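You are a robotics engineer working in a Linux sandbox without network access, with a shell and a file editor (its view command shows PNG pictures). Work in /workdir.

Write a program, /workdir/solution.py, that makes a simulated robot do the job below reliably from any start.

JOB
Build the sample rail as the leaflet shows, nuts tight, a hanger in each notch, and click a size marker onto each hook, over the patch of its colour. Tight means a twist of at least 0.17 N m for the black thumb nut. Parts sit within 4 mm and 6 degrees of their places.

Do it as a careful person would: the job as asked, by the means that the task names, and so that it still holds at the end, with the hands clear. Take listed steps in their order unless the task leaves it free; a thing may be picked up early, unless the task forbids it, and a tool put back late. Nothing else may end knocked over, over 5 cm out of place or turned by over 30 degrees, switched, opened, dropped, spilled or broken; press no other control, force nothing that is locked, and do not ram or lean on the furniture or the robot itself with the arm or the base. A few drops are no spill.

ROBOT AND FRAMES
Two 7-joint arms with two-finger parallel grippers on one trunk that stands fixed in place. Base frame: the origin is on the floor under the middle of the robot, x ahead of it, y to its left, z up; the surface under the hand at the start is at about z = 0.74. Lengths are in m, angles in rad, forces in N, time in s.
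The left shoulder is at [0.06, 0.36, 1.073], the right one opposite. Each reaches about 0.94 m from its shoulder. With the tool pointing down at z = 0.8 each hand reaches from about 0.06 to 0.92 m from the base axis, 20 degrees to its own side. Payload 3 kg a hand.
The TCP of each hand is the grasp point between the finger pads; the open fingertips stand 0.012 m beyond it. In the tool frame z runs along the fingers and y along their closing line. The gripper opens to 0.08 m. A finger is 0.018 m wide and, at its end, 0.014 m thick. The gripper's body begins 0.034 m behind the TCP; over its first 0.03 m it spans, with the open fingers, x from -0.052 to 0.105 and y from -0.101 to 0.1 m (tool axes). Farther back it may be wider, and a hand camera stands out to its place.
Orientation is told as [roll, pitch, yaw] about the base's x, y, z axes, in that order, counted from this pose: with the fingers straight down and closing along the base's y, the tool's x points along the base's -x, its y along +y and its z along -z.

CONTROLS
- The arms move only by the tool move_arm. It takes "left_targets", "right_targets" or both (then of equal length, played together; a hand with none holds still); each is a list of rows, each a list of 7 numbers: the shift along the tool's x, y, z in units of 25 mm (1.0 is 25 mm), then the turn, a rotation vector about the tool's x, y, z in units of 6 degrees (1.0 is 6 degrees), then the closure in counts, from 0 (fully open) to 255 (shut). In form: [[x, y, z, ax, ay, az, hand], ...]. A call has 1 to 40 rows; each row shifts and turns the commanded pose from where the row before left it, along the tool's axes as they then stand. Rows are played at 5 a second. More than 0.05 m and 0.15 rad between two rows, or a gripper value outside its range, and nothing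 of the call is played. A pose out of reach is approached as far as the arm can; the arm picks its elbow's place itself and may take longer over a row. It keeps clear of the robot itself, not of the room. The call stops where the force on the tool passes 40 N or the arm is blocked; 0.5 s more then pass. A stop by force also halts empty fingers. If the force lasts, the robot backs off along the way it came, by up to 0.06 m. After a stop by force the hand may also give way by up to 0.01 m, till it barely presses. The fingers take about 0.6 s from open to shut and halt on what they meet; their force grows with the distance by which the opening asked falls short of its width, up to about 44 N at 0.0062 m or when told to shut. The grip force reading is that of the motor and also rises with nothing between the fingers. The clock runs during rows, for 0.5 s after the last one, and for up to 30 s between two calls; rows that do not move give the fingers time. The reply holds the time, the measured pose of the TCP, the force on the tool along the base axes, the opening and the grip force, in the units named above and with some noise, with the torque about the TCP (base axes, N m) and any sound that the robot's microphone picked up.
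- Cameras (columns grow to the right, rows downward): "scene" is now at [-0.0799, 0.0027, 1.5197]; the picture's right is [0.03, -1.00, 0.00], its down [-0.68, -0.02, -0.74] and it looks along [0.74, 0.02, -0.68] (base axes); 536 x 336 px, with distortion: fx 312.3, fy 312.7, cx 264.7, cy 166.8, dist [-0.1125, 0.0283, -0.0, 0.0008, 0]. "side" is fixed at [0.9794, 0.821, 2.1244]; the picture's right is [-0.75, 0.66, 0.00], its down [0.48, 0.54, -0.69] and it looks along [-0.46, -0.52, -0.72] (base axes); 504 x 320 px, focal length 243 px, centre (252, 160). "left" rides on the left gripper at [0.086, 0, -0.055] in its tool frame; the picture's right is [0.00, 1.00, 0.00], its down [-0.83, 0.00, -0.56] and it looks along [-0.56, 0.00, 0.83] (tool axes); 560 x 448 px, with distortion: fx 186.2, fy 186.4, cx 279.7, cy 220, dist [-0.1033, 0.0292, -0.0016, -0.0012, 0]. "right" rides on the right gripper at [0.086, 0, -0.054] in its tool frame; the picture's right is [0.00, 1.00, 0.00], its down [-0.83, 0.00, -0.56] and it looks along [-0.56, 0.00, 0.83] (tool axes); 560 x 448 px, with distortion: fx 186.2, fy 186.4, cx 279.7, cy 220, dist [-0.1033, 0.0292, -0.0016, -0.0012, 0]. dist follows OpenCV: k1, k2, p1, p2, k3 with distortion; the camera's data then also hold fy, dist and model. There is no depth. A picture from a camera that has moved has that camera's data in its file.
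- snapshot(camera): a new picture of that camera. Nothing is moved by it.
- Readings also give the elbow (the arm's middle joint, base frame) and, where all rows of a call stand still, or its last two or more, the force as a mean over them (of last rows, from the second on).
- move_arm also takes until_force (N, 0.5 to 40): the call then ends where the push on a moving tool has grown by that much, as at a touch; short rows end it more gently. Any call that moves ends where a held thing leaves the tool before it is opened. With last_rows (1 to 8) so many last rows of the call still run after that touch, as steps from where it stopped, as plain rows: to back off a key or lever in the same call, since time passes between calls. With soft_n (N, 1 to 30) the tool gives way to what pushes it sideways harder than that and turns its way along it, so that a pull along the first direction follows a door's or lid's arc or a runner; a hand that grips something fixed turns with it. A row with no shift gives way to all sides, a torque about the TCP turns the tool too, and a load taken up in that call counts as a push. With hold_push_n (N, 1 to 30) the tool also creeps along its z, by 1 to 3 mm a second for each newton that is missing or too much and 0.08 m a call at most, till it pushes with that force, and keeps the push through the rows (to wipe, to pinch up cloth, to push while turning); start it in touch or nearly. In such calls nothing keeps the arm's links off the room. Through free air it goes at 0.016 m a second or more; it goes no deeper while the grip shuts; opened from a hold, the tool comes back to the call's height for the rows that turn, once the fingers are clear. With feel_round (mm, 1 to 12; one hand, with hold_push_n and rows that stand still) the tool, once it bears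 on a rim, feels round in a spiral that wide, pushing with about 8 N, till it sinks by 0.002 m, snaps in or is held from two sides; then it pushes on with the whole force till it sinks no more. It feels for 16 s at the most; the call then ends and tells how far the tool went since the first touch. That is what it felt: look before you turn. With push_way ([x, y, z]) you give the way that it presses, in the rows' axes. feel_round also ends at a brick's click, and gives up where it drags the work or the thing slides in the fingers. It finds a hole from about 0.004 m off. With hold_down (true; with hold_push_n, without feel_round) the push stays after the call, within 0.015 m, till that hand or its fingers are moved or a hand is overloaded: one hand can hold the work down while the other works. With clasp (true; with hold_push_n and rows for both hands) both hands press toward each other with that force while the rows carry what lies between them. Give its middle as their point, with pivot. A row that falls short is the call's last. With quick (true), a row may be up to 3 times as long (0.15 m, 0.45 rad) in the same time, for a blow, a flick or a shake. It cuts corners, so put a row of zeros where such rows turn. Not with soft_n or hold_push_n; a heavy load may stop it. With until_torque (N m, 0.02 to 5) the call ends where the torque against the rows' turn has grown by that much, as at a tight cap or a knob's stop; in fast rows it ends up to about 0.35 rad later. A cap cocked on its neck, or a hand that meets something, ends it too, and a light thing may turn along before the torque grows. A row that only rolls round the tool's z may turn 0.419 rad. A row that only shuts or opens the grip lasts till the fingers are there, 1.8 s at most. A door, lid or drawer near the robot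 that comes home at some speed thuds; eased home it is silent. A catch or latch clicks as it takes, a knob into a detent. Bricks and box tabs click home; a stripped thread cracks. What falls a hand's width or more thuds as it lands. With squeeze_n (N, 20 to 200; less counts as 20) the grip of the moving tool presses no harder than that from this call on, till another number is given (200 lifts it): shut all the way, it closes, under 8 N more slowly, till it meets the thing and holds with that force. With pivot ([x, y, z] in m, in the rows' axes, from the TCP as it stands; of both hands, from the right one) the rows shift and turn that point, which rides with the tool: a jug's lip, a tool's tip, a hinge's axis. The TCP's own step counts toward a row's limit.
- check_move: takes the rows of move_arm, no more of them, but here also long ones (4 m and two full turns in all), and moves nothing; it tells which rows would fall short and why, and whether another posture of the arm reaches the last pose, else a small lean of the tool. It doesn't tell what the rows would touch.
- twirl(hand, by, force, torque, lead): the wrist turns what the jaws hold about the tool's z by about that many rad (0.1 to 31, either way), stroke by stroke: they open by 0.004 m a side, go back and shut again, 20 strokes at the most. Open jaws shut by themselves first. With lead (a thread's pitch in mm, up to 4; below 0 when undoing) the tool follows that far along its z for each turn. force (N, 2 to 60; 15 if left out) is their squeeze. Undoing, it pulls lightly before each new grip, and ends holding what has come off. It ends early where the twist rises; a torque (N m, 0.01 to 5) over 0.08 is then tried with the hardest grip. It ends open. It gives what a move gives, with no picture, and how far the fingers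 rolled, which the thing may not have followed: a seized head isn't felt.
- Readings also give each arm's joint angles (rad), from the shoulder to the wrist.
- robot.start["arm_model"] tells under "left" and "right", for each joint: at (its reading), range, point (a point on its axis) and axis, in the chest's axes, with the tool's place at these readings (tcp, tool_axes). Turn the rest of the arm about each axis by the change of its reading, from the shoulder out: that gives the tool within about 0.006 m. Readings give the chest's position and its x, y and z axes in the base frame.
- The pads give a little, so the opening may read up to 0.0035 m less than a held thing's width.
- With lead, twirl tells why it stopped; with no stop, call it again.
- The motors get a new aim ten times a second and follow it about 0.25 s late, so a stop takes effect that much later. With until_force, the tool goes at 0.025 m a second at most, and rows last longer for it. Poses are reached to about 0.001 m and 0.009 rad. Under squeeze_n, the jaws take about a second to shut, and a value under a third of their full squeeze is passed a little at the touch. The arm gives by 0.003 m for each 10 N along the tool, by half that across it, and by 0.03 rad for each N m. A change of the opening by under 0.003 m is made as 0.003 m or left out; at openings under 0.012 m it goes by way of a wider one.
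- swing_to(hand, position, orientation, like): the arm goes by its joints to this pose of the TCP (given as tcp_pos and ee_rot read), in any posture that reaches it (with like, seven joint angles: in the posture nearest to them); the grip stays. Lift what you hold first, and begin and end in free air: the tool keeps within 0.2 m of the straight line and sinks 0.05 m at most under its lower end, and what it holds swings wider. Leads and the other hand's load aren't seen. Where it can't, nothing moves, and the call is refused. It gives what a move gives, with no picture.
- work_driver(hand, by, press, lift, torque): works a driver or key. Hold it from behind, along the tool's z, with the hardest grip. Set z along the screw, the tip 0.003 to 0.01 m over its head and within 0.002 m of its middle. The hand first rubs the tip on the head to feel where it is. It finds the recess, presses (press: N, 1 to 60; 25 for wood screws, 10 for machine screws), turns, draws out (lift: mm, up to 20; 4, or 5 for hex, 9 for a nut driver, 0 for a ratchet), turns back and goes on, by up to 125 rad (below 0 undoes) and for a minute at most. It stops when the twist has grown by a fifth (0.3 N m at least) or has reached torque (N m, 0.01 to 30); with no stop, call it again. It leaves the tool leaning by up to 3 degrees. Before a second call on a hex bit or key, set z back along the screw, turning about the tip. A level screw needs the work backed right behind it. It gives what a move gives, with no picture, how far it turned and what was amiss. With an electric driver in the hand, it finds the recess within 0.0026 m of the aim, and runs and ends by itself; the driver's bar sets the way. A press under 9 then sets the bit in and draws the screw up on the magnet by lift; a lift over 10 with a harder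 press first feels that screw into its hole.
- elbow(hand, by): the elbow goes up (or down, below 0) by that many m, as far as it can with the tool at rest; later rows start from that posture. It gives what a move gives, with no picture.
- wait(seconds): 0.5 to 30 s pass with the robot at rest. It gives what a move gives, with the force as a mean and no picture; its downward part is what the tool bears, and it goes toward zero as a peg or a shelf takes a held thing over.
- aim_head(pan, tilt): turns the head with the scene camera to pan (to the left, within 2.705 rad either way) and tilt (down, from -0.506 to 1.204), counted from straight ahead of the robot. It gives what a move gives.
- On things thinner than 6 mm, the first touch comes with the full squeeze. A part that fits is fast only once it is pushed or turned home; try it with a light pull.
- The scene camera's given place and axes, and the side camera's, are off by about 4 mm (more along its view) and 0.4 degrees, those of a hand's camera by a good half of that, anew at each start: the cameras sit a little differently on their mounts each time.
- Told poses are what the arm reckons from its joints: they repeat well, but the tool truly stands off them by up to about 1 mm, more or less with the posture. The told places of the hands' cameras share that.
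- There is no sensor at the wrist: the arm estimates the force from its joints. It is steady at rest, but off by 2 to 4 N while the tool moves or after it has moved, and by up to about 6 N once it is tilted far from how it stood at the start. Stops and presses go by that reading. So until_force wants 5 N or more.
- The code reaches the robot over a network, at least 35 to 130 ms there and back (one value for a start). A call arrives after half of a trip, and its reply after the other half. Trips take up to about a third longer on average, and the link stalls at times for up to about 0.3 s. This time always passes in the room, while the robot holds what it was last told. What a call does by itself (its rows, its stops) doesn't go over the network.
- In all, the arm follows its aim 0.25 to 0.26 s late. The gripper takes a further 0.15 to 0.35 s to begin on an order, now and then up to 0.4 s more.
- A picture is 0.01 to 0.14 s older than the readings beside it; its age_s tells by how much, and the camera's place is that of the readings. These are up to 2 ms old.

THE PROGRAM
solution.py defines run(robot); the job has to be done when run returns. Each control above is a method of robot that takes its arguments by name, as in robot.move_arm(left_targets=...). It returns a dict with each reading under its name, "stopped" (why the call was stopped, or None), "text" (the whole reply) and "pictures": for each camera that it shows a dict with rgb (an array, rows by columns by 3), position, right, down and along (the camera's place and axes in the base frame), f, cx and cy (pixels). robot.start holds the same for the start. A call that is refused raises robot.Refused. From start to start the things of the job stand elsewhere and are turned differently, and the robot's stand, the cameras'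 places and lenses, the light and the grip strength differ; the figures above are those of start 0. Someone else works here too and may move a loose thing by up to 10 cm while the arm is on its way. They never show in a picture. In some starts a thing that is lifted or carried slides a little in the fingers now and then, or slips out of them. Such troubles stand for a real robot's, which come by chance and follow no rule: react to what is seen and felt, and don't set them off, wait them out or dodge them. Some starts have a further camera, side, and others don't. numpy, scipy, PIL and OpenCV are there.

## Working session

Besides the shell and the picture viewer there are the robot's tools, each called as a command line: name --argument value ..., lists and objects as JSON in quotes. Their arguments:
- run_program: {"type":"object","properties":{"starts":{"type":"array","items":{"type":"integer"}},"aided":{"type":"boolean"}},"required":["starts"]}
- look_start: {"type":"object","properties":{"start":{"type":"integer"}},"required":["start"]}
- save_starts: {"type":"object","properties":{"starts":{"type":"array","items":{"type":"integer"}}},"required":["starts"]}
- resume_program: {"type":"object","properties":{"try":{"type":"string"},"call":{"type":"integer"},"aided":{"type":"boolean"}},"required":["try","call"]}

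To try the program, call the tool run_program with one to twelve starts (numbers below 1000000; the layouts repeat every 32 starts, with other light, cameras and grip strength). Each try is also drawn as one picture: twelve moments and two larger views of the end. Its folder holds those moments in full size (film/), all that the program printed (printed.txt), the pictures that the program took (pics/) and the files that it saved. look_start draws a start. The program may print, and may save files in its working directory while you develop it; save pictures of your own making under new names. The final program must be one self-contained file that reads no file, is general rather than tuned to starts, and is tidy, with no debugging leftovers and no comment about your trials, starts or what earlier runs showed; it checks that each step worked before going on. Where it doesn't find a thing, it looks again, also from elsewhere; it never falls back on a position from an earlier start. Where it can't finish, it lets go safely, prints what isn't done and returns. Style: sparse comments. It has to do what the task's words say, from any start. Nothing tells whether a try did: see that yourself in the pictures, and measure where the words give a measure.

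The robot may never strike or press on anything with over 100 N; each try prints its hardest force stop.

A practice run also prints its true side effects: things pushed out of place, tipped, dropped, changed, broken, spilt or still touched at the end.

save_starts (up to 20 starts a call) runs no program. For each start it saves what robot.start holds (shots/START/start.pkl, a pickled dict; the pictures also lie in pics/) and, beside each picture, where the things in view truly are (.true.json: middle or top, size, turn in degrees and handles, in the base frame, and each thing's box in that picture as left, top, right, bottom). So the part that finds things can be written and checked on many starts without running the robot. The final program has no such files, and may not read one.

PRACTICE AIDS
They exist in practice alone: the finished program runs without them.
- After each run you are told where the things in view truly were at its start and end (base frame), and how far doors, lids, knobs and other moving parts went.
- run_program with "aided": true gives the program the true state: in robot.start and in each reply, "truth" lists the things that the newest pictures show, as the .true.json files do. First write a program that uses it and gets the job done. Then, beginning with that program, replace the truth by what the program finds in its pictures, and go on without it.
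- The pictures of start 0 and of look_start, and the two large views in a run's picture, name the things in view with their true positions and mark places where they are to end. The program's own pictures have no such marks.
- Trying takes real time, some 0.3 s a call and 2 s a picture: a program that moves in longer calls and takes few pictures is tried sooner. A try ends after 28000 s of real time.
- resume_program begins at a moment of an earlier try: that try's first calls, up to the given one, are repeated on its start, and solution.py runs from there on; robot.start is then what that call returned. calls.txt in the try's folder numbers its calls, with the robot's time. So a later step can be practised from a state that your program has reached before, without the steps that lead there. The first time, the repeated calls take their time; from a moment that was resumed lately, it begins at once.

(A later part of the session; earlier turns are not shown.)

```bash
cd /workdir; cat > tmp/tr.py <<'E'
import json,glob,pickle,sys
def truth(i):
    out={}
    for f in glob.glob(f'/workdir/shots/{i}/pics/*.true.json'):
        for t in json.load(open(f))['things']:
            out[(t['name'],tuple(t['centre']))]=t
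    return list(out.values())
if __name__=='__main__':
    for i in range(32):
        T=truth(i)
        s=pickle.load(open(f'/workdir/shots/{i}/start.pkl','rb'))
        f=lambda n:[(t['centre'],t['yaw'],t['tilt']) for t in T if n in t['name']]
        print(i,'foot',f('foot'),'rail',f('notched'), 'h',f('hanger')[0], len(f('hanger')), list(s['pictures']))
        print('    post',f('post'),'nut',f('nut'))
        print('    ',[(t['name'][:3],t['centre'],t['yaw'],t['tilt']) for t in T if 'marker' in t['name']])
E
python3 tmp/tr.py
```

```text
0 foot [([0.762, 0.08, 0.759], 147.0, 0)] rail [([0.731, -0.137, 0.749], -1.0, 90)] h ([0.734, 0.453, 0.812], 1.0, 0) 6 ['scene', 'right', 'left', 'side']
    post [([0.713, -0.25, 0.765], -90.0, 90), ([0.713, -0.298, 0.765], -90.0, 90)] nut [([0.832, -0.273, 0.754], -174.0, 0), ([0.85, -0.321, 0.754], -88.0, 0)]
     [('yel', [0.897, -0.314, 0.756], 62.0, 90), ('ora', [0.62, -0.355, 0.758], 0.0, 0), ('red', [0.808, -0.382, 0.756], -32.0, 90), ('pur', [0.68, -0.369, 0.756], -45.0, 90)]
1 foot [([0.753, -0.047, 0.759], -15.0, 0)] rail [([0.751, -0.196, 0.765], 0.0, 0)] h ([0.813, 0.435, 0.812], -14.0, 0) 6 ['scene', 'right', 'left', 'side']
    post [([0.709, -0.244, 0.765], -90.0, 90), ([0.709, -0.292, 0.765], -90.0, 90)] nut [([0.861, -0.296, 0.754], 180.0, 0)]
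     [('yel', [0.778, -0.349, 0.758], 0.0, 0), ('ora', [0.587, -0.288, 0.756], -139.0, 90), ('red', [0.832, -0.349, 0.758], 0.0, 0), ('pur', [0.67, -0.349, 0.758], 0.0, 0), ('blu', [0.659, -0.394, 0.748], 176.0, 90)]
2 foot [([0.72, 0.043, 0.759], -88.0, 0)] rail [([0.795, -0.204, 0.765], -2.0, 0)] h ([0.829, 0.453, 0.812], -10.0, 0) 6 ['scene', 'right', 'left', 'side']
    post [([0.752, -0.251, 0.765], -92.0, 90), ([0.75, -0.299, 0.765], -92.0, 90)] nut [([0.904, -0.253, 0.754], 178.0, 0), ([0.807, -0.385, 0.754], -18.0, 0)]
     [('yel', [0.8, -0.339, 0.756], -90.0, 90), ('ora', [0.631, -0.304, 0.756], 37.0, 90), ('red', [0.871, -0.359, 0.758], -2.0, 0), ('pur', [0.768, -0.41, 0.75], -162.0, 0)]
3 foot [([0.78, 0.029, 0.759], 147.0, 0)] rail [([0.836, -0.199, 0.765], 0.0, 0)] h ([0.745, 0.435, 0.812], -1.0, 0) 6 ['scene', 'right', 'left', 'side']
    post [([0.763, -0.25, 0.765], -90.0, 90), ([0.763, -0.298, 0.765], -90.0, 90)] nut [([0.933, -0.383, 0.754], -8.0, 0), ([0.777, -0.335, 0.754], 94.0, 0)]
     [('yel', [0.797, -0.38, 0.756], -110.0, 90), ('ora', [0.616, -0.375, 0.75], -64.0, 180), ('red', [0.886, -0.355, 0.758], 0.0, 0), ('pur', [0.724, -0.355, 0.758], 0.0, 0)]
4 foot [([0.739, -0.099, 0.759], 164.0, 0)] rail [([0.736, -0.301, 0.765], 3.0, 0)] h ([0.745, 0.36, 0.812], 19.0, 0) 6 ['scene', 'right', 'left', 'side']
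    post [([0.697, -0.351, 0.765], -87.0, 90), ([0.699, -0.399, 0.765], -87.0, 90)] nut [([0.867, -0.333, 0.754], -56.0, 0), ([0.83, -0.489, 0.748], 21.0, 21)]
     [('yel', [0.771, -0.452, 0.758], 3.0, 0), ('ora', [0.582, -0.395, 0.756], 125.0, 90), ('red', [0.831, -0.391, 0.756], 27.0, 90), ('pur', [0.63, -0.467, 0.756], -20.0, 90)]
5 foot [([0.796, 0.074, 0.759], -167.0, 0)] rail [([0.816, -0.138, 0.765], -9.0, 0)] h ([0.82, 0.512, 0.812], -14.0, 0) 6 ['scene', 'right', 'left', 'side']
    post [([0.766, -0.179, 0.765], -99.0, 90), ([0.759, -0.226, 0.765], -99.0, 90)] nut [([0.894, -0.194, 0.754], -148.0, 0), ([0.882, -0.256, 0.754], 15.0, 0)]
     [('yel', [0.827, -0.308, 0.756], 79.0, 90), ('ora', [0.635, -0.239, 0.756], 57.0, 90), ('red', [0.861, -0.324, 0.756], -92.0, 90), ('pur', [0.712, -0.291, 0.756], 76.0, 90)]
6 foot [([0.731, 0.046, 0.759], 52.0, 0)] rail [([0.755, -0.202, 0.765], 0.0, 0)] h ([0.711, 0.468, 0.812], 3.0, 0) 6 ['scene', 'right', 'left', 'side']
    post [([0.713, -0.25, 0.765], -90.0, 90), ([0.713, -0.298, 0.765], -90.0, 90)] nut [([0.886, -0.255, 0.754], -75.0, 0), ([0.891, -0.362, 0.754], 30.0, 0)]
     [('yel', [0.857, -0.313, 0.756], -111.0, 90), ('ora', [0.607, -0.354, 0.756], -40.0, 90), ('red', [0.836, -0.355, 0.758], 0.0, 0), ('pur', [0.674, -0.355, 0.758], 0.0, 0)]
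7 foot [([0.751, 0.028, 0.759], 103.0, 0)] rail [([0.755, -0.202, 0.765], 0.0, 0)] h ([0.766, 0.456, 0.812], -11.0, 0) 6 ['scene', 'right', 'left', 'side']
    post [([0.713, -0.25, 0.765], -90.0, 90), ([0.713, -0.298, 0.765], -90.0, 90)] nut [([0.861, -0.263, 0.754], 57.0, 0), ([0.668, -0.394, 0.748], -84.0, 25)]
     [('yel', [0.782, -0.355, 0.758], 0.0, 0), ('ora', [0.578, -0.376, 0.753], 47.0, 78), ('red', [0.836, -0.355, 0.758], 0.0, 0), ('pur', [0.832, -0.409, 0.75], -10.0, 180)]
8 foot [([0.758, 0.012, 0.759], 38.0, 0)] rail [([0.755, -0.202, 0.765], 0.0, 0)] h ([0.759, 0.462, 0.812], -6.0, 0) 6 ['scene', 'right', 'left', 'side']
    post [([0.713, -0.25, 0.765], -90.0, 90), ([0.713, -0.298, 0.765], -90.0, 90)] nut [([0.865, -0.248, 0.754], 180.0, 0), ([0.865, -0.302, 0.754], 180.0, 0)]
     [('yel', [0.797, -0.335, 0.756], -104.0, 90), ('ora', [0.585, -0.377, 0.754], 123.0, 69), ('red', [0.765, -0.396, 0.753], 82.0, 93), ('pur', [0.649, -0.395, 0.753], 52.0, 101)]
9 foot [([0.748, -0.033, 0.759], -177.0, 0)] rail [([0.775, -0.2, 0.765], -6.0, 0)] h ([0.702, 0.468, 0.812], 12.0, 0) 6 ['scene', 'right', 'left', 'side']
    post [([0.728, -0.243, 0.765], -96.0, 90), ([0.723, -0.291, 0.765], -96.0, 90)] nut [([0.879, -0.258, 0.754], 174.0, 0), ([0.874, -0.311, 0.754], 174.0, 0)]
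     [('yel', [0.664, -0.325, 0.756], 29.0, 90), ('ora', [0.587, -0.323, 0.753], 153.0, 83), ('red', [0.839, -0.361, 0.758], -6.0, 0), ('pur', [0.857, -0.391, 0.756], 169.0, 90)]
10 foot [([0.689, -0.064, 0.759], -104.0, 0)] rail [([0.755, -0.302, 0.765], 0.0, 0)] h ([0.712, 0.37, 0.812], 3.0, 0) 6 ['scene', 'right', 'left', 'side']
    post [([0.713, -0.35, 0.765], -90.0, 90), ([0.713, -0.398, 0.765], -90.0, 90)] nut [([0.865, -0.348, 0.754], 180.0, 0), ([0.844, -0.391, 0.754], 9.0, 0)]
     [('yel', [0.643, -0.492, 0.754], 118.0, 81), ('ora', [0.578, -0.382, 0.753], 135.0, 78), ('red', [0.879, -0.472, 0.756], 42.0, 90), ('pur', [0.694, -0.5, 0.752], 80.0, 91)]
11 foot [([0.755, -0.061, 0.759], -82.0, 0)] rail [([0.745, -0.299, 0.765], 0.0, 0)] h ([0.777, 0.363, 0.812], -19.0, 0) 6 ['scene', 'right', 'left', 'side']
    post [([0.703, -0.347, 0.765], -90.0, 90), ([0.703, -0.395, 0.765], -90.0, 90)] nut [([0.843, -0.345, 0.754], 8.0, 0), ([0.855, -0.398, 0.754], -180.0, 0)]
     [('yel', [0.668, -0.5, 0.751], -146.0, 66), ('ora', [0.586, -0.473, 0.756], -17.0, 90), ('red', [0.777, -0.494, 0.753], -122.0, 81), ('pur', [0.664, -0.452, 0.758], 0.0, 0)]
12 foot [([0.727, 0.081, 0.759], -106.0, 0)] rail [([0.755, -0.152, 0.765], 0.0, 0)] h ([0.744, 0.512, 0.812], -12.0, 0) 6 ['scene', 'right', 'left', 'side']
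    post [([0.713, -0.2, 0.765], -90.0, 90), ([0.713, -0.248, 0.765], -90.0, 90)] nut [([0.865, -0.198, 0.754], 180.0, 0), ([0.882, -0.267, 0.754], -98.0, 0)]
     [('yel', [0.756, -0.347, 0.753], 115.0, 83), ('ora', [0.601, -0.334, 0.756], -28.0, 90), ('red', [0.816, -0.32, 0.756], 159.0, 90), ('pur', [0.888, -0.32, 0.756], -85.0, 90)]
13 foot [([0.758, 0.043, 0.759], 125.0, 0)] rail [([0.757, -0.202, 0.765], 3.0, 0)] h ([0.743, 0.461, 0.812], 17.0, 0) 6 ['scene', 'right', 'left', 'side']
    post [([0.717, -0.252, 0.765], -87.0, 90), ([0.72, -0.3, 0.765], -87.0, 90)] nut [([0.869, -0.243, 0.754], -177.0, 0), ([0.851, -0.301, 0.754], -35.0, 0)]
     [('yel', [0.791, -0.354, 0.758], 3.0, 0), ('ora', [0.582, -0.261, 0.753], 55.0, 77), ('red', [0.845, -0.351, 0.758], 3.0, 0), ('pur', [0.732, -0.353, 0.756], -128.0, 90)]
14 foot [([0.74, -0.055, 0.759], 136.0, 0)] rail [([0.755, -0.302, 0.765], 0.0, 0)] h ([0.756, 0.369, 0.812], -11.0, 0) 6 ['scene', 'right', 'left', 'side']
    post [([0.713, -0.35, 0.765], -90.0, 90), ([0.713, -0.398, 0.765], -90.0, 90)] nut [([0.865, -0.348, 0.754], 180.0, 0), ([0.877, -0.439, 0.754], -22.0, 0)]
     [('yel', [0.644, -0.457, 0.756], -173.0, 90), ('ora', [0.599, -0.475, 0.756], -18.0, 90), ('red', [0.77, -0.445, 0.756], 39.0, 90), ('pur', [0.702, -0.497, 0.753], -141.0, 77)]
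15 foot [([0.767, 0.088, 0.759], -60.0, 0)] rail [([0.755, -0.152, 0.765], 0.0, 0)] h ([0.813, 0.485, 0.812], -1.0, 0) 6 ['scene', 'right', 'left', 'side']
    post [([0.713, -0.2, 0.765], -90.0, 90), ([0.713, -0.248, 0.765], -90.0, 90)] nut [([0.865, -0.198, 0.754], 180.0, 0), ([0.895, -0.254, 0.754], 49.0, 0)]
     [('yel', [0.782, -0.305, 0.758], 0.0, 0), ('ora', [0.62, -0.305, 0.758], 0.0, 0), ('red', [0.836, -0.305, 0.758], 0.0, 0), ('pur', [0.724, -0.285, 0.756], 15.0, 90)]
16 foot [([0.734, -0.058, 0.759], 134.0, 0)] rail [([0.776, -0.279, 0.765], -1.0, 0)] h ([0.702, 0.366, 0.812], 18.0, 0) 6 ['scene', 'right', 'left', 'side']
    post [([0.733, -0.326, 0.765], -91.0, 90), ([0.732, -0.374, 0.765], -91.0, 90)] nut [([0.885, -0.327, 0.754], 179.0, 0), ([0.883, -0.381, 0.754], 179.0, 0)]
     [('yel', [0.754, -0.413, 0.756], 93.0, 90), ('ora', [0.604, -0.327, 0.754], 125.0, 70), ('red', [0.841, -0.491, 0.748], 179.0, 90), ('pur', [0.841, -0.421, 0.756], 113.0, 90)]
17 foot [([0.758, -0.096, 0.759], -7.0, 0)] rail [([0.755, -0.302, 0.765], 0.0, 0)] h ([0.784, 0.338, 0.812], 10.0, 0) 6 ['scene', 'right', 'left', 'side']
    post [([0.713, -0.35, 0.765], -90.0, 90), ([0.713, -0.398, 0.765], -90.0, 90)] nut [([0.856, -0.359, 0.754], 48.0, 0), ([0.87, -0.476, 0.754], -170.0, 0)]
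     [('yel', [0.782, -0.455, 0.758], 0.0, 0), ('ora', [0.591, -0.386, 0.756], -112.0, 90), ('red', [0.665, -0.494, 0.753], -100.0, 87), ('pur', [0.692, -0.437, 0.756], -95.0, 90)]
18 foot [([0.751, 0.037, 0.759], -108.0, 0)] rail [([0.755, -0.202, 0.765], 0.0, 0)] h ([0.725, 0.466, 0.812], -2.0, 0) 6 ['scene', 'right', 'left', 'side']
    post [([0.713, -0.25, 0.765], -90.0, 90), ([0.713, -0.298, 0.765], -90.0, 90)] nut [([0.865, -0.248, 0.754], 180.0, 0), ([0.865, -0.302, 0.754], 180.0, 0)]
     [('yel', [0.716, -0.343, 0.756], -91.0, 90), ('ora', [0.614, -0.384, 0.756], 0.0, 90), ('red', [0.836, -0.355, 0.758], 0.0, 0), ('pur', [0.721, -0.398, 0.753], 111.0, 84)]
19 foot [([0.734, -0.055, 0.759], 57.0, 0)] rail [([0.762, -0.297, 0.765], -2.0, 0)] h ([0.737, 0.353, 0.812], 9.0, 0) 6 ['scene', 'right', 'left', 'side']
    post [([0.718, -0.343, 0.765], -92.0, 90), ([0.716, -0.391, 0.765], -92.0, 90)] nut [([0.87, -0.348, 0.754], 178.0, 0), ([0.808, -0.495, 0.746], -72.0, 0)]
     [('yel', [0.898, -0.43, 0.756], 83.0, 90), ('ora', [0.621, -0.444, 0.758], -2.0, 0), ('red', [0.836, -0.453, 0.758], -2.0, 0), ('pur', [0.679, -0.468, 0.756], -65.0, 90)]
20 foot [([0.756, 0.102, 0.759], 176.0, 0)] rail [([0.693, -0.148, 0.765], -171.0, 0)] h ([0.789, 0.513, 0.812], -19.0, 0) 6 ['scene', 'right', 'left', 'side']
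    post [([0.694, -0.21, 0.765], -85.0, 90), ([0.698, -0.258, 0.765], -85.0, 90)] nut [([0.822, -0.193, 0.754], 14.0, 0), ([0.875, -0.191, 0.754], -71.0, 0)]
     [('yel', [0.772, -0.309, 0.758], 5.0, 0), ('ora', [0.611, -0.323, 0.758], 5.0, 0), ('red', [0.866, -0.292, 0.756], -65.0, 90), ('pur', [0.657, -0.302, 0.756], 5.0, 90)]
21 foot [([0.718, 0.039, 0.759], -58.0, 0)] rail [([0.762, -0.202, 0.765], -1.0, 0)] h ([0.788, 0.468, 0.812], 5.0, 0) 6 ['scene', 'right', 'left', 'side']
    post [([0.72, -0.249, 0.765], -91.0, 90), ([0.719, -0.297, 0.765], -91.0, 90)] nut [([0.872, -0.249, 0.754], 179.0, 0), ([0.852, -0.323, 0.754], 51.0, 0)]
     [('yel', [0.785, -0.382, 0.756], -136.0, 90), ('ora', [0.605, -0.376, 0.756], 174.0, 90), ('red', [0.849, -0.381, 0.756], 67.0, 90), ('pur', [0.679, -0.354, 0.758], -1.0, 0)]
22 foot [([0.746, 0.077, 0.759], 159.0, 0)] rail [([0.747, -0.091, 0.765], 0.0, 0)] h ([0.699, 0.567, 0.812], 16.0, 0) 6 ['scene', 'right', 'left', 'side']
    post [([0.705, -0.139, 0.765], -90.0, 90), ([0.705, -0.187, 0.765], -90.0, 90)] nut [([0.837, -0.252, 0.754], -152.0, 0), ([0.857, -0.191, 0.754], 180.0, 0)]
     [('yel', [0.851, -0.152, 0.756], -94.0, 90), ('ora', [0.612, -0.224, 0.756], -105.0, 90), ('red', [0.882, -0.27, 0.756], 2.0, 90), ('pur', [0.698, -0.293, 0.748], 179.0, 90)]
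23 foot [([0.76, -0.087, 0.759], 167.0, 0)] rail [([0.755, -0.302, 0.765], 0.0, 0)] h ([0.75, 0.365, 0.812], -7.0, 0) 6 ['scene', 'right', 'left', 'side']
    post [([0.713, -0.35, 0.765], -90.0, 90), ([0.713, -0.398, 0.765], -90.0, 90)] nut [([0.818, -0.494, 0.748], -137.0, 21), ([0.896, -0.4, 0.754], -107.0, 0)]
     [('yel', [0.782, -0.455, 0.758], 0.0, 0), ('ora', [0.59, -0.388, 0.756], 140.0, 90), ('red', [0.836, -0.455, 0.758], 0.0, 0), ('pur', [0.674, -0.455, 0.758], 0.0, 0)]
24 foot [([0.735, -0.018, 0.759], 88.0, 0)] rail [([0.755, -0.252, 0.765], 0.0, 0)] h ([0.77, 0.388, 0.812], -2.0, 0) 6 ['scene', 'right', 'left', 'side']
    post [([0.713, -0.3, 0.765], -90.0, 90), ([0.713, -0.348, 0.765], -90.0, 90)] nut [([0.896, -0.297, 0.754], -7.0, 0), ([0.836, -0.35, 0.754], -17.0, 0)]
     [('yel', [0.782, -0.433, 0.756], 94.0, 90), ('ora', [0.585, -0.339, 0.754], -168.0, 95), ('red', [0.833, -0.432, 0.756], -178.0, 90), ('pur', [0.674, -0.405, 0.758], 0.0, 0)]
25 foot [([0.65, 0.039, 0.759], 86.0, 0)] rail [([0.755, -0.202, 0.765], 0.0, 0)] h ([0.779, 0.464, 0.812], -18.0, 0) 6 ['scene', 'right', 'left', 'side']
    post [([0.713, -0.25, 0.765], -90.0, 90), ([0.713, -0.298, 0.765], -90.0, 90)] nut [([0.865, -0.248, 0.754], 180.0, 0), ([0.865, -0.302, 0.754], 180.0, 0)]
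     [('yel', [0.734, -0.409, 0.75], 7.0, 180), ('ora', [0.926, -0.372, 0.754], 108.0, 117), ('red', [0.836, -0.355, 0.758], 0.0, 0), ('pur', [0.674, -0.355, 0.758], 0.0, 0)]
26 foot [([0.751, 0.003, 0.759], -44.0, 0)] rail [([0.778, -0.249, 0.765], -3.0, 0)] h ([0.731, 0.403, 0.812], -6.0, 0) 6 ['scene', 'right', 'left', 'side']
    post [([0.734, -0.295, 0.765], -93.0, 90), ([0.731, -0.342, 0.765], -93.0, 90)] nut [([0.885, -0.301, 0.754], 177.0, 0), ([0.882, -0.355, 0.754], 177.0, 0)]
     [('yel', [0.801, -0.447, 0.752], 146.0, 76), ('ora', [0.613, -0.414, 0.756], 18.0, 90), ('red', [0.85, -0.406, 0.758], -3.0, 0), ('pur', [0.731, -0.443, 0.751], 4.0, 114)]
27 foot [([0.744, 0.056, 0.759], 146.0, 0)] rail [([0.755, -0.202, 0.765], 0.0, 0)] h ([0.731, 0.45, 0.812], -12.0, 0) 6 ['scene', 'right', 'left', 'side']
    post [([0.713, -0.25, 0.765], -90.0, 90), ([0.713, -0.298, 0.765], -90.0, 90)] nut [([0.837, -0.243, 0.754], 37.0, 0), ([0.875, -0.395, 0.748], -132.0, 20)]
     [('yel', [0.725, -0.337, 0.756], 168.0, 90), ('ora', [0.622, -0.339, 0.756], -130.0, 90), ('red', [0.799, -0.365, 0.756], -40.0, 90), ('pur', [0.674, -0.355, 0.758], 0.0, 0)]
28 foot [([0.737, -0.097, 0.759], -39.0, 0)] rail [([0.755, -0.302, 0.765], 0.0, 0)] h ([0.746, 0.367, 0.812], 19.0, 0) 6 ['scene', 'right', 'left', 'side']
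    post [([0.713, -0.35, 0.765], -90.0, 90), ([0.713, -0.398, 0.765], -90.0, 90)] nut [([0.833, -0.348, 0.754], 10.0, 0), ([0.881, -0.422, 0.754], 162.0, 0)]
     [('yel', [0.742, -0.435, 0.756], -21.0, 90), ('ora', [0.619, -0.476, 0.756], 89.0, 90), ('red', [0.896, -0.364, 0.756], 47.0, 90), ('pur', [0.814, -0.477, 0.756], 2.0, 90)]
29 foot [([0.722, 0.036, 0.759], -66.0, 0)] rail [([0.743, -0.193, 0.765], -1.0, 0)] h ([0.763, 0.449, 0.812], -9.0, 0) 6 ['scene', 'right', 'left', 'side']
    post [([0.701, -0.241, 0.765], -91.0, 90), ([0.7, -0.289, 0.765], -91.0, 90)] nut [([0.853, -0.24, 0.754], 179.0, 0), ([0.844, -0.3, 0.754], -31.0, 0)]
     [('yel', [0.768, -0.346, 0.758], -1.0, 0), ('ora', [0.597, -0.362, 0.756], 43.0, 90), ('red', [0.822, -0.347, 0.758], -1.0, 0), ('pur', [0.66, -0.345, 0.758], -1.0, 0)]
30 foot [([0.754, 0.007, 0.759], 152.0, 0)] rail [([0.755, -0.202, 0.765], 0.0, 0)] h ([0.746, 0.468, 0.812], 15.0, 0) 6 ['scene', 'right', 'left', 'side']
    post [([0.713, -0.25, 0.765], -90.0, 90), ([0.713, -0.298, 0.765], -90.0, 90)] nut [([0.739, -0.342, 0.754], -23.0, 0), ([0.875, -0.243, 0.754], 70.0, 0)]
     [('yel', [0.782, -0.355, 0.758], 0.0, 0), ('ora', [0.603, -0.356, 0.756], 47.0, 90), ('red', [0.836, -0.355, 0.758], 0.0, 0), ('pur', [0.653, -0.341, 0.756], -161.0, 90)]
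31 foot [([0.836, 0.034, 0.759], 73.0, 0)] rail [([0.755, -0.202, 0.765], 0.0, 0)] h ([0.764, 0.46, 0.812], 10.0, 0) 6 ['scene', 'right', 'left', 'side']
    post [([0.713, -0.25, 0.765], -90.0, 90), ([0.713, -0.298, 0.765], -90.0, 90)] nut [([0.865, -0.248, 0.754], -180.0, 0), ([0.865, -0.302, 0.754], -180.0, 0)]
     [('yel', [0.632, -0.355, 0.756], 126.0, 90), ('ora', [0.57, -0.327, 0.75], -74.0, 180), ('red', [0.859, -0.397, 0.752], -81.0, 93), ('pur', [0.711, -0.377, 0.756], -142.0, 90)]
```

```bash
cd /workdir; mkdir -p dev; cat > dev/lib0.py <<'E'
import numpy as np, cv2, time, pickle
from scipy.spatial.transform import Rotation as Rot
R0=np.diag([-1.,1,-1])
def rpy2R(r): return Rot.from_euler('xyz',r).as_matrix()@R0
def R2rpy(R): return Rot.from_matrix(R@R0.T).as_euler('xyz')
def ori(yaw=0,pitch=0,roll=0):
    return rpy2R(np.radians([roll,pitch,yaw]))
class Bot:
    def __init__(s,robot):
        s.r=robot; s.last=robot.start; s.g={'left':0,'right':0}
    def pose(s,h):
        return np.array(s.last[h+'_tcp_pos']),rpy2R(s.last[h+'_ee_rot'])
    def rows(s,h,p,R,step=0.04,astep=0.13,g=None):
        p0,Ra=s.pose(h); p=np.array(p,float)
        if R is None: R=Ra
        rv=Rot.from_matrix(Ra.T@R).as_rotvec()
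        n=max(1,int(np.ceil(max(np.linalg.norm(p-p0)/step,np.linalg.norm(rv)/astep))))
        rows=[];Rc=Ra
        if g is not None: s.g[h]=g
        for i in range(n):
            rows.append([*(Rc.T@(p-p0)/n/0.025),*(rv/n/np.radians(6)),s.g[h]])
            Rc=Rc@Rot.from_rotvec(rv/n).as_matrix()
        return [[float(x) for x in r] for r in rows]
    def go(s,h,p,R=None,step=0.04,astep=0.13,g=None,**k):
        rows=s.rows(h,p,R,step,astep,g)
        for i in range(0,len(rows),40):
            s.last=s.r.move_arm(**{h+'_targets':rows[i:i+40]},**k)
            if s.last['stopped']: print('STOP',s.last['stopped']); break
        return s.last
    def snap(s,c):
        r=s.r.snapshot(camera=c); return r['pictures'][c]
E
cat dev/lib0.py > solution.py; cat >> solution.py <<'E'
def run(robot):
    b=Bot(robot)
    t=time.time()
    r=b.go('left',[0.55,0.4,1.1],ori(0))
    print(r['text'],list(r.keys()),list(r['pictures']), time.time()-t)
    r=b.go('right',[0.85,0.05,0.98],ori(0,-30)); print(r['text'])
    b.snap('right'); r=robot.snapshot(camera='scene'); print(r['text'],list(r.keys()))
    r=b.go('right',[0.92,0.05,0.90],ori(0,-40)); print(r['text'])
    b.snap('right')
    r=b.go('right',[0.92,0.15,0.90],ori(0,-40)); print(r['text'])
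    b.snap('right')
    r=b.go('right',[0.92,-0.05,0.90],ori(0,-40)); print(r['text'])
    b.snap('right')
E
```

```text
(no output)
```

run_program --starts '[0]' --aided true

```text
start 0: the program ran to its end; ended at 9 s after 10 calls; force stops 0; side effects: none; picture: runs/003_start0/film.png
truly, at the start (base frame, m): rail foot middle [0.762, 0.08, 0.759], turned 147.0 degrees; rail post middle [0.713, -0.25, 0.765], turned -90.0 degrees; rail post middle [0.713, -0.298, 0.765], turned -90.0 degrees; notched rail middle [0.731, -0.137, 0.749], turned -1.0 degrees; small hanger middle [0.734, 0.453, 0.812], turned 1.0 degrees; small hanger middle [0.734, 0.417, 0.812], turned 1.0 degrees; small hanger middle [0.735, 0.381, 0.812], turned 1.0 degrees; small hanger middle [0.736, 0.345, 0.812], turned 1.0 degrees; small hanger middle [0.737, 0.309, 0.812], turned 1.0 degrees; small hanger middle [0.738, 0.273, 0.812], turned 1.0 degrees; black thumb nut middle [0.832, -0.273, 0.754], turned -174.0 degrees; black thumb nut middle [0.85, -0.321, 0.754], turned -88.0 degrees; yellow size marker middle [0.897, -0.314, 0.756], turned 62.0 degrees; orange size marker middle [0.62, -0.355, 0.758], turned 0.0 degrees; red size marker middle [0.808, -0.382, 0.756], turned -32.0 degrees; purple size marker middle [0.68, -0.369, 0.756], turned -45.0 degrees
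truly, at the end (base frame, m): rail foot middle [0.762, 0.08, 0.759], turned 147.0 degrees; rail post middle [0.713, -0.25, 0.765], turned -90.0 degrees; rail post middle [0.713, -0.298, 0.765], turned -90.0 degrees; notched rail middle [0.731, -0.137, 0.749], turned -1.0 degrees; small hanger middle [0.734, 0.453, 0.812], turned 1.0 degrees; small hanger middle [0.734, 0.417, 0.812], turned 1.0 degrees; small hanger middle [0.735, 0.381, 0.812], turned 1.0 degrees; small hanger middle [0.736, 0.345, 0.812], turned 1.0 degrees; small hanger middle [0.737, 0.309, 0.812], turned 1.0 degrees; small hanger middle [0.738, 0.273, 0.812], turned 1.0 degrees; black thumb nut middle [0.832, -0.273, 0.754], turned -174.0 degrees; black thumb nut middle [0.85, -0.321, 0.754], turned -88.0 degrees; yellow size marker middle [0.897, -0.314, 0.756], turned 62.0 degrees; orange size marker middle [0.62, -0.355, 0.758], turned 0.0 degrees; red size marker middle [0.808, -0.382, 0.756], turned -32.0 degrees; purple size marker middle [0.68, -0.369, 0.756], turned -45.0 degrees
t_ee_rot: [0.004, -0.529, -0.005]
right_ft_force: [-1.9, 1.1, 1.9]
right_wrist_torque: [-0.25, -0.14, -0.07]
right_finger_gap: 0.0802
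right_gripper_force: 0.0
right_joint angles: [0.531, 1.215, -0.047, 0.529, -0.26, 0.948, 0.634]
right_elbow: [0.342, -0.1991, 1.106]
right hand out of reach, approached as far as the arm can: row 1 (row 1: the arm is stretched; short by 0.034 m and 0.052 rad)
right joints allow a turn about the tool's z of: [1.571, -4.363]
chest position: [-0.0, -0.0002, 1.073]
chest axes: [[1.0, 0.0, 0.0], [0.0, 1.0, 0.0], [0.0, 0.0, 1.0]]
head pan, tilt: [0.031, 0.744]
time: 7.1
left_tcp_pos: [0.5499, 0.4003, 1.1002]
left_ee_rot: [0.0, 0.0, -0.002]
left_ft_force: [-0.7, 0.1, -0.2]
left_wrist_torque: [-0.07, 0.06, -0.05]
left_finger_gap: 0.0802
left_gripper_force: 0.0
left_joint angles: [0.028, -0.19, -0.103, 2.206, -0.021, 1.124, -0.066]
left_elbow: [0.081, 0.3679, 1.3989]
right_tcp_pos: [0.8494, 0.0474, 0.9776]
right_ee_rot: [0.004, -0.529, -0.005]
right_ft_force: [-2.2, 2.3, 1.2]
right_wrist_torque: [-0.27, -0.23, -0.17]
right_finger_gap: 0.0802
right_gripper_force: 0.1
right_joint angles: [0.529, 1.236, -0.04, 0.492, -0.265, 0.963, 0.63]
right_elbow: [0.3429, -0.1991, 1.0989]
right hand out of reach, approached as far as the arm can: row 1 (row 1: the arm is stretched; short by 0.036 m and 0.035 rad)
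right joints allow a turn about the tool's z of: [1.571, -4.363]
chest position: [-0.0, -0.0002, 1.073]
chest axes: [[1.0, 0.0, 0.0], [0.0, 1.0, 0.0], [0.0, 0.0, 1.0]]
head pan, tilt: [0.031, 0.744]
time: 8.9
left_tcp_pos: [0.5498, 0.4004, 1.1002]
left_ee_rot: [0.0, 0.0, -0.002]
left_ft_force: [-0.8, 0.1, 0.0]
left_wrist_torque: [-0.03, 0.0, -0.03]
left_finger_gap: 0.0802
left_gripper_force: 0.1
left_joint angles: [0.028, -0.19, -0.103, 2.206, -0.021, 1.124, -0.066]
left_elbow: [0.081, 0.3679, 1.3989]
right_tcp_pos: [0.9127, -0.0426, 0.9067]
right_ee_rot: [0.0, -0.684, 0.002]
right_ft_force: [-1.3, 1.9, 1.8]
right_wrist_torque: [-0.3, 0.12, -0.05]
right_finger_gap: 0.0802
right_gripper_force: 0.1
right_joint angles: [0.414, 1.396, -0.119, 0.457, -0.243, 0.674, 0.571]
right_elbow: [0.362, -0.2381, 1.047]
right hand out of reach, approached as far as the arm can: row 4 (row 4: the arm is stretched; short by 0.012 m and 0.017 rad)
right joints allow a turn about the tool's z of: [1.571, -4.189]
chest position: [-0.0001, -0.0002, 1.073]
chest axes: [[1.0, -0.0001, 0.0001], [0.0001, 1.0, 0.0], [-0.0001, 0.0, 1.0]]
head pan, tilt: [0.031, 0.744]
```

```bash
cd /workdir; ls runs/003_start0 runs/003_start0/*/; cat runs/003_start0/calls.txt | cut -c1-300; head -40 runs/003_start0/printed.txt
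```

```text
runs/003_start0:
calls.txt
film
film.png
pics
printed.txt
solution.py

runs/003_start0/film/:
00_0s.png
01_0s.png
02_5s.png
03_5s.png
04_5s.png
05_5s.png
06_5s.png
07_5s.png
08_5s.png
09_5s.png
10_9s.png
11_9s.png

runs/003_start0/pics/:
000_left.json
000_left.png
000_right.json
000_right.png
000_scene.json
000_scene.png
000_side.json
000_side.png
003_right.json
003_right.png
005_scene.json
005_scene.png
007_right.json
007_right.png
009_right.json
009_right.png
011_right.json
011_right.png
1 1.8 s move_arm
2 4.9 s move_arm
3 5.0 s snapshot
4 5.1 s snapshot
5 6.2 s move_arm
6 6.3 s snapshot
7 7.1 s move_arm
8 7.2 s snapshot
9 8.9 s move_arm
10 9.0 s snapshot
time: 1.8
left_tcp_pos: [0.5504, 0.4009, 1.1]
left_ee_rot: [-0.002, 0.002, -0.002]
left_ft_force: [0.5, -1.3, -1.6]
left_wrist_torque: [0.13, 0.09, -0.05]
left_finger_gap: 0.0802
left_gripper_force: 0.0
left_joint angles: [0.026, -0.188, -0.105, 2.204, -0.019, 1.126, -0.07]
left_elbow: [0.082, 0.368, 1.3989]
right_tcp_pos: [0.5661, -0.2692, 1.0824]
right_ee_rot: [0.0, 0.0, 0.0]
right_ft_force: [-0.3, -0.1, -0.2]
right_wrist_torque: [-0.16, -0.05, -0.01]
right_finger_gap: 0.0802
right_gripper_force: 0.1
right_joint angles: [0.091, -0.108, 0.084, 2.166, 0.01, 1.084, 0.171]
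right_elbow: [0.1069, -0.3488, 1.3961]
left joints allow a turn about the tool's z of: [3.665, -2.094]
chest position: [-0.0001, -0.0003, 1.073]
chest axes: [[1.0, 0.0, 0.0], [0.0, 1.0, 0.0001], [0.0, -0.0001, 1.0]]
head pan, tilt: [0.031, 0.744] ['stopped', 'text', 'time', 'left_tcp_pos', 'left_ee_rot', 'left_ft_force', 'left_wrist_torque', 'left_finger_gap', 'left_gripper_force', 'left_joint angles', 'left_elbow', 'right_tcp_pos', 'right_ee_rot', 'right_ft_force', 'right_wrist_torque', 'right_finger_gap', 'right_gripper_force', 'right_joint angles', 'right_elbow', "left joints allow a turn about the tool's z of", 'chest position', 'chest axes', 'head pan, tilt', 'truth', 'pictures'] [] 1.2535953521728516
time: 4.9
left_tcp_pos: [0.55, 0.4003, 1.1002]
left_ee_rot: [0.0, 0.0, -0.002]
left_ft_force: [-0.2, -0.2, -0.7]
left_wrist_torque: [-0.01, 0.1, -0.08]
left_finger_gap: 0.0802
left_gripper_force: 0.1
left_joint angles: [0.028, -0.19, -0.103, 2.206, -0.021, 1.124, -0.066]
left_elbow: [0.081, 0.3679, 1.3989]
right_tcp_pos: [0.8477, 0.0473, 0.9817]
right_ee_rot: [0.003, -0.52, -0.005]
right_ft_force: [-1.2, 1.3, 1.3]
right_wrist_torque: [-0.38, -0.2, -0.06]
right_finger_gap: 0.0802
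right_gripper_force: 0.1
right_joint angles: [0.532, 1.21, -0.045, 0.529, -0.255, 0.962, 0.628]
right_elbow: [0.342, -0.1991, 1.1081]
right hand out of reach, approached as far as the arm can: row 11 (row 11: the arm is stretched; short by 0.004 m and 0.0 rad)
right joints allow a turn about the tool's z of: [1.571, -4.363]
```

View /workdir/runs/003_start0/film.png

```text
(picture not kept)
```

```bash
cd /workdir; python3 -c "
import cv2, numpy as np
a=cv2.imread('runs/003_start0/pics/007_right.png')[::-1,::-1]
b=cv2.imread('runs/003_start0/pics/011_right.png')[::-1,::-1]
o=np.vstack([cv2.resize(x[90:340,20:460],None,fx=3.6,fy=3.6,interpolation=cv2.INTER_CUBIC) for x in (a,b)])
cv2.imwrite('tmp/a.png',o)
"
```

```text
(no output)
```

View /workdir/tmp/a.png

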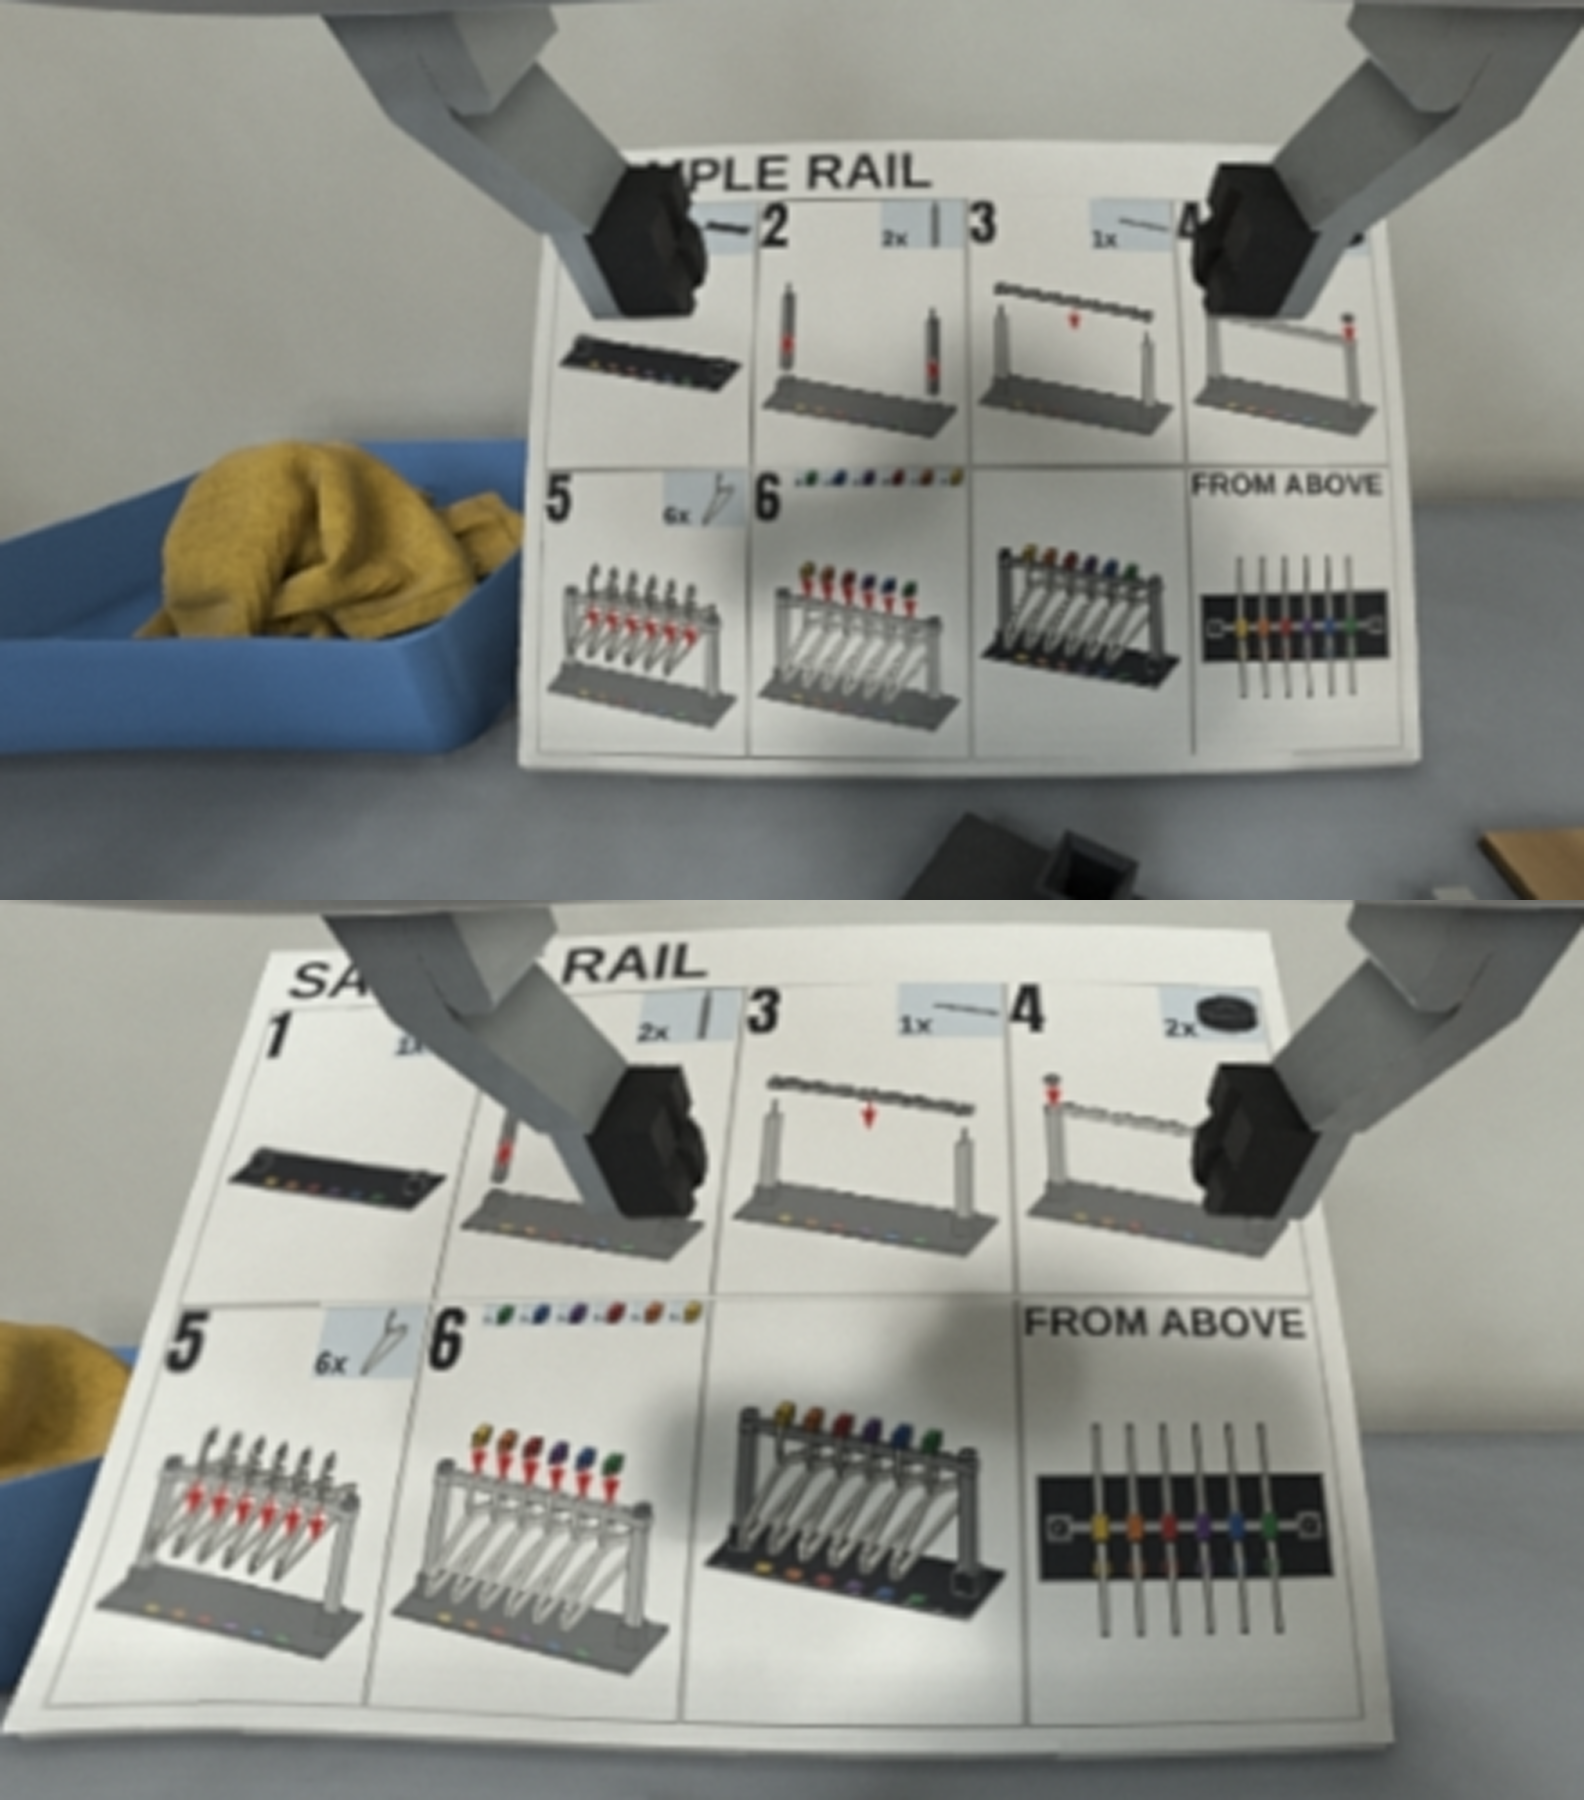

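```bash
cd /workdir; cat dev/lib0.py > solution.py; cat >> solution.py <<'E'
def run(robot):
    b=Bot(robot)
    def v(h,p,R):
        r=b.go(h,p,R); print(h,p,r[h+'_tcp_pos'],r[h+'_ee_rot'],r[h+'_joint angles'],[l for l in r['text'].split('\n') if 'reach' in l]); b.snap(h)
    v('right',[0.65,-0.3,0.90],ori(0,0))
    v('right',[0.64,-0.36,0.80],ori(0,0))
    v('right',[0.70,-0.36,0.80],ori(0,0))
    v('right',[0.78,-0.36,0.80],ori(0,0))
    v('right',[0.83,-0.30,0.80],ori(0,-10))
    v('right',[0.89,-0.32,0.80],ori(0,-20))
    v('right',[0.84,-0.14,0.80],ori(0,-20))
    v('right',[0.62,-0.14,0.80],ori(0,0))
    v('right',[0.70,-0.14,0.82],ori(-90,0))
    v('right',[0.66,0.16,0.82],ori(0,0))
    v('right',[0.75,0.05,0.90],ori(0,0))
    v('right',[0.6,-0.3,1.0],ori(0,0))
    v('left',[0.70,0.36,1.0],ori(0,0))
    v('left',[0.735,0.24,0.92],ori(90,0))
    v('left',[0.735,0.20,0.88],ori(90,-30))
    v('left',[0.735,0.18,0.85],ori(90,-45))
    v('left',[0.735,0.18,0.95],ori(90,0))
E
```

```text
(no output)
```

run_program --starts '[0]' --aided true

```text
start 0: the program ran to its end; ended at 35 s after 34 calls; force stops 0; side effects: none; picture: runs/004_start0/film.png
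truly, at the start (base frame, m): rail foot middle [0.762, 0.08, 0.759], turned 147.0 degrees; rail post middle [0.713, -0.25, 0.765], turned -90.0 degrees; rail post middle [0.713, -0.298, 0.765], turned -90.0 degrees; notched rail middle [0.731, -0.137, 0.749], turned -1.0 degrees; small hanger middle [0.734, 0.453, 0.812], turned 1.0 degrees; small hanger middle [0.734, 0.417, 0.812], turned 1.0 degrees; small hanger middle [0.735, 0.381, 0.812], turned 1.0 degrees; small hanger middle [0.736, 0.345, 0.812], turned 1.0 degrees; small hanger middle [0.737, 0.309, 0.812], turned 1.0 degrees; small hanger middle [0.738, 0.273, 0.812], turned 1.0 degrees; black thumb nut middle [0.832, -0.273, 0.754], turned -174.0 degrees; black thumb nut middle [0.85, -0.321, 0.754], turned -88.0 degrees; yellow size marker middle [0.897, -0.314, 0.756], turned 62.0 degrees; orange size marker middle [0.62, -0.355, 0.758], turned 0.0 degrees; red size marker middle [0.808, -0.382, 0.756], turned -32.0 degrees; purple size marker middle [0.68, -0.369, 0.756], turned -45.0 degrees
truly, at the end (base frame, m): rail foot middle [0.762, 0.08, 0.759], turned 147.0 degrees; rail post middle [0.713, -0.25, 0.765], turned -90.0 degrees; rail post middle [0.713, -0.298, 0.765], turned -90.0 degrees; notched rail middle [0.731, -0.137, 0.749], turned -1.0 degrees; small hanger middle [0.734, 0.453, 0.812], turned 1.0 degrees; small hanger middle [0.734, 0.417, 0.812], turned 1.0 degrees; small hanger middle [0.735, 0.381, 0.812], turned 1.0 degrees; small hanger middle [0.736, 0.345, 0.812], turned 1.0 degrees; small hanger middle [0.737, 0.309, 0.812], turned 1.0 degrees; small hanger middle [0.738, 0.273, 0.812], turned 1.0 degrees; black thumb nut middle [0.832, -0.273, 0.754], turned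 -174.0 degrees; black thumb nut middle [0.85, -0.321, 0.754], turned -88.0 degrees; yellow size marker middle [0.897, -0.314, 0.756], turned 62.0 degrees; orange size marker middle [0.62, -0.355, 0.758], turned 0.0 degrees; red size marker middle [0.808, -0.382, 0.756], turned -32.0 degrees; purple size marker middle [0.68, -0.369, 0.756], turned -45.0 degrees
right [0.65, -0.3, 0.9] [0.6508, -0.2992, 0.9009] [0.0, 0.0, 0.0] [0.056, 0.361, 0.047, 2.051, -0.024, 0.73, 0.119] []
right [0.64, -0.36, 0.8] [0.6394, -0.36, 0.7991] [0.002, 0.0, 0.0] [-0.024, 0.539, 0.023, 2.096, -0.019, 0.506, 0.012] []
right [0.7, -0.36, 0.8] [0.7005, -0.3599, 0.8008] [0.0, 0.002, 0.0] [-0.019, 0.668, 0.019, 1.845, -0.021, 0.63, 0.014] []
right [0.78, -0.36, 0.8] [0.7796, -0.3608, 0.8002] [0.0, 0.002, 0.0] [-0.016, 0.881, 0.019, 1.445, -0.019, 0.817, 0.009] []
right [0.83, -0.3, 0.8] [0.8299, -0.2998, 0.7997] [-0.003, -0.176, -0.002] [0.075, 0.976, 0.007, 1.323, -0.038, 0.668, 0.108] []
right [0.89, -0.32, 0.8] [0.8898, -0.3195, 0.8007] [0.004, -0.347, -0.001] [0.044, 1.138, 0.009, 1.079, -0.037, 0.578, 0.073] []
right [0.84, -0.14, 0.8] [0.8407, -0.1405, 0.7988] [-0.007, -0.353, -0.002] [0.342, 1.063, -0.084, 1.225, -0.084, 0.522, 0.382] []
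right [0.62, -0.14, 0.8] [0.6198, -0.1415, 0.8002] [0.002, -0.007, 0.007] [0.356, 0.579, 0.016, 2.018, -0.019, 0.538, 0.377] []
right [0.7, -0.14, 0.82] [0.6998, -0.1392, 0.8188] [-0.007, 0.007, -1.571] [0.579, 0.747, -0.281, 1.676, 0.29, 0.763, 1.728] []
right [0.66, 0.16, 0.82] [0.6623, 0.1372, 0.8187] [-0.005, -0.002, -0.124] [0.422, 1.164, 0.499, 0.97, -0.517, 1.115, 1.004] ['right hand out of reach, approached as far as the arm can: row 13 (row 13: the arm would meet the other arm; short by 0.023 m and 0.122 rad)']
right [0.75, 0.05, 0.9] [0.751, 0.0503, 0.8999] [0.003, 0.005, 0.009] [0.363, 1.225, 0.497, 0.613, -0.469, 1.372, 0.637] []
right [0.6, -0.3, 1.0] [0.5978, -0.2983, 1.0002] [-0.002, -0.004, -0.002] [-0.539, 0.079, 0.661, 2.187, -0.066, 0.892, 0.162] []
left [0.7, 0.36, 1.0] [0.7001, 0.3602, 0.9998] [-0.001, 0.004, -0.002] [0.019, 0.346, -0.023, 1.791, 0.012, 1.011, -0.01] []
left [0.735, 0.24, 0.92] [0.7355, 0.2398, 0.9205] [-0.003, -0.005, 1.578] [0.349, 0.586, -0.204, 1.641, 0.133, 0.927, 1.676] []
left [0.735, 0.2, 0.88] [0.7349, 0.2004, 0.8809] [0.0, -0.518, 1.569] [0.634, 0.812, -0.384, 1.429, -0.236, 1.129, 2.028] []
left [0.735, 0.18, 0.85] [0.7346, 0.1805, 0.8497] [0.0, -0.791, 1.571] [0.815, 1.065, -0.59, 1.222, -0.211, 1.299, 2.072] []
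left [0.735, 0.18, 0.95] [0.7354, 0.1797, 0.9496] [0.0, 0.003, 1.567] [0.543, 0.611, -0.351, 1.548, 0.236, 1.025, 1.695] []
```

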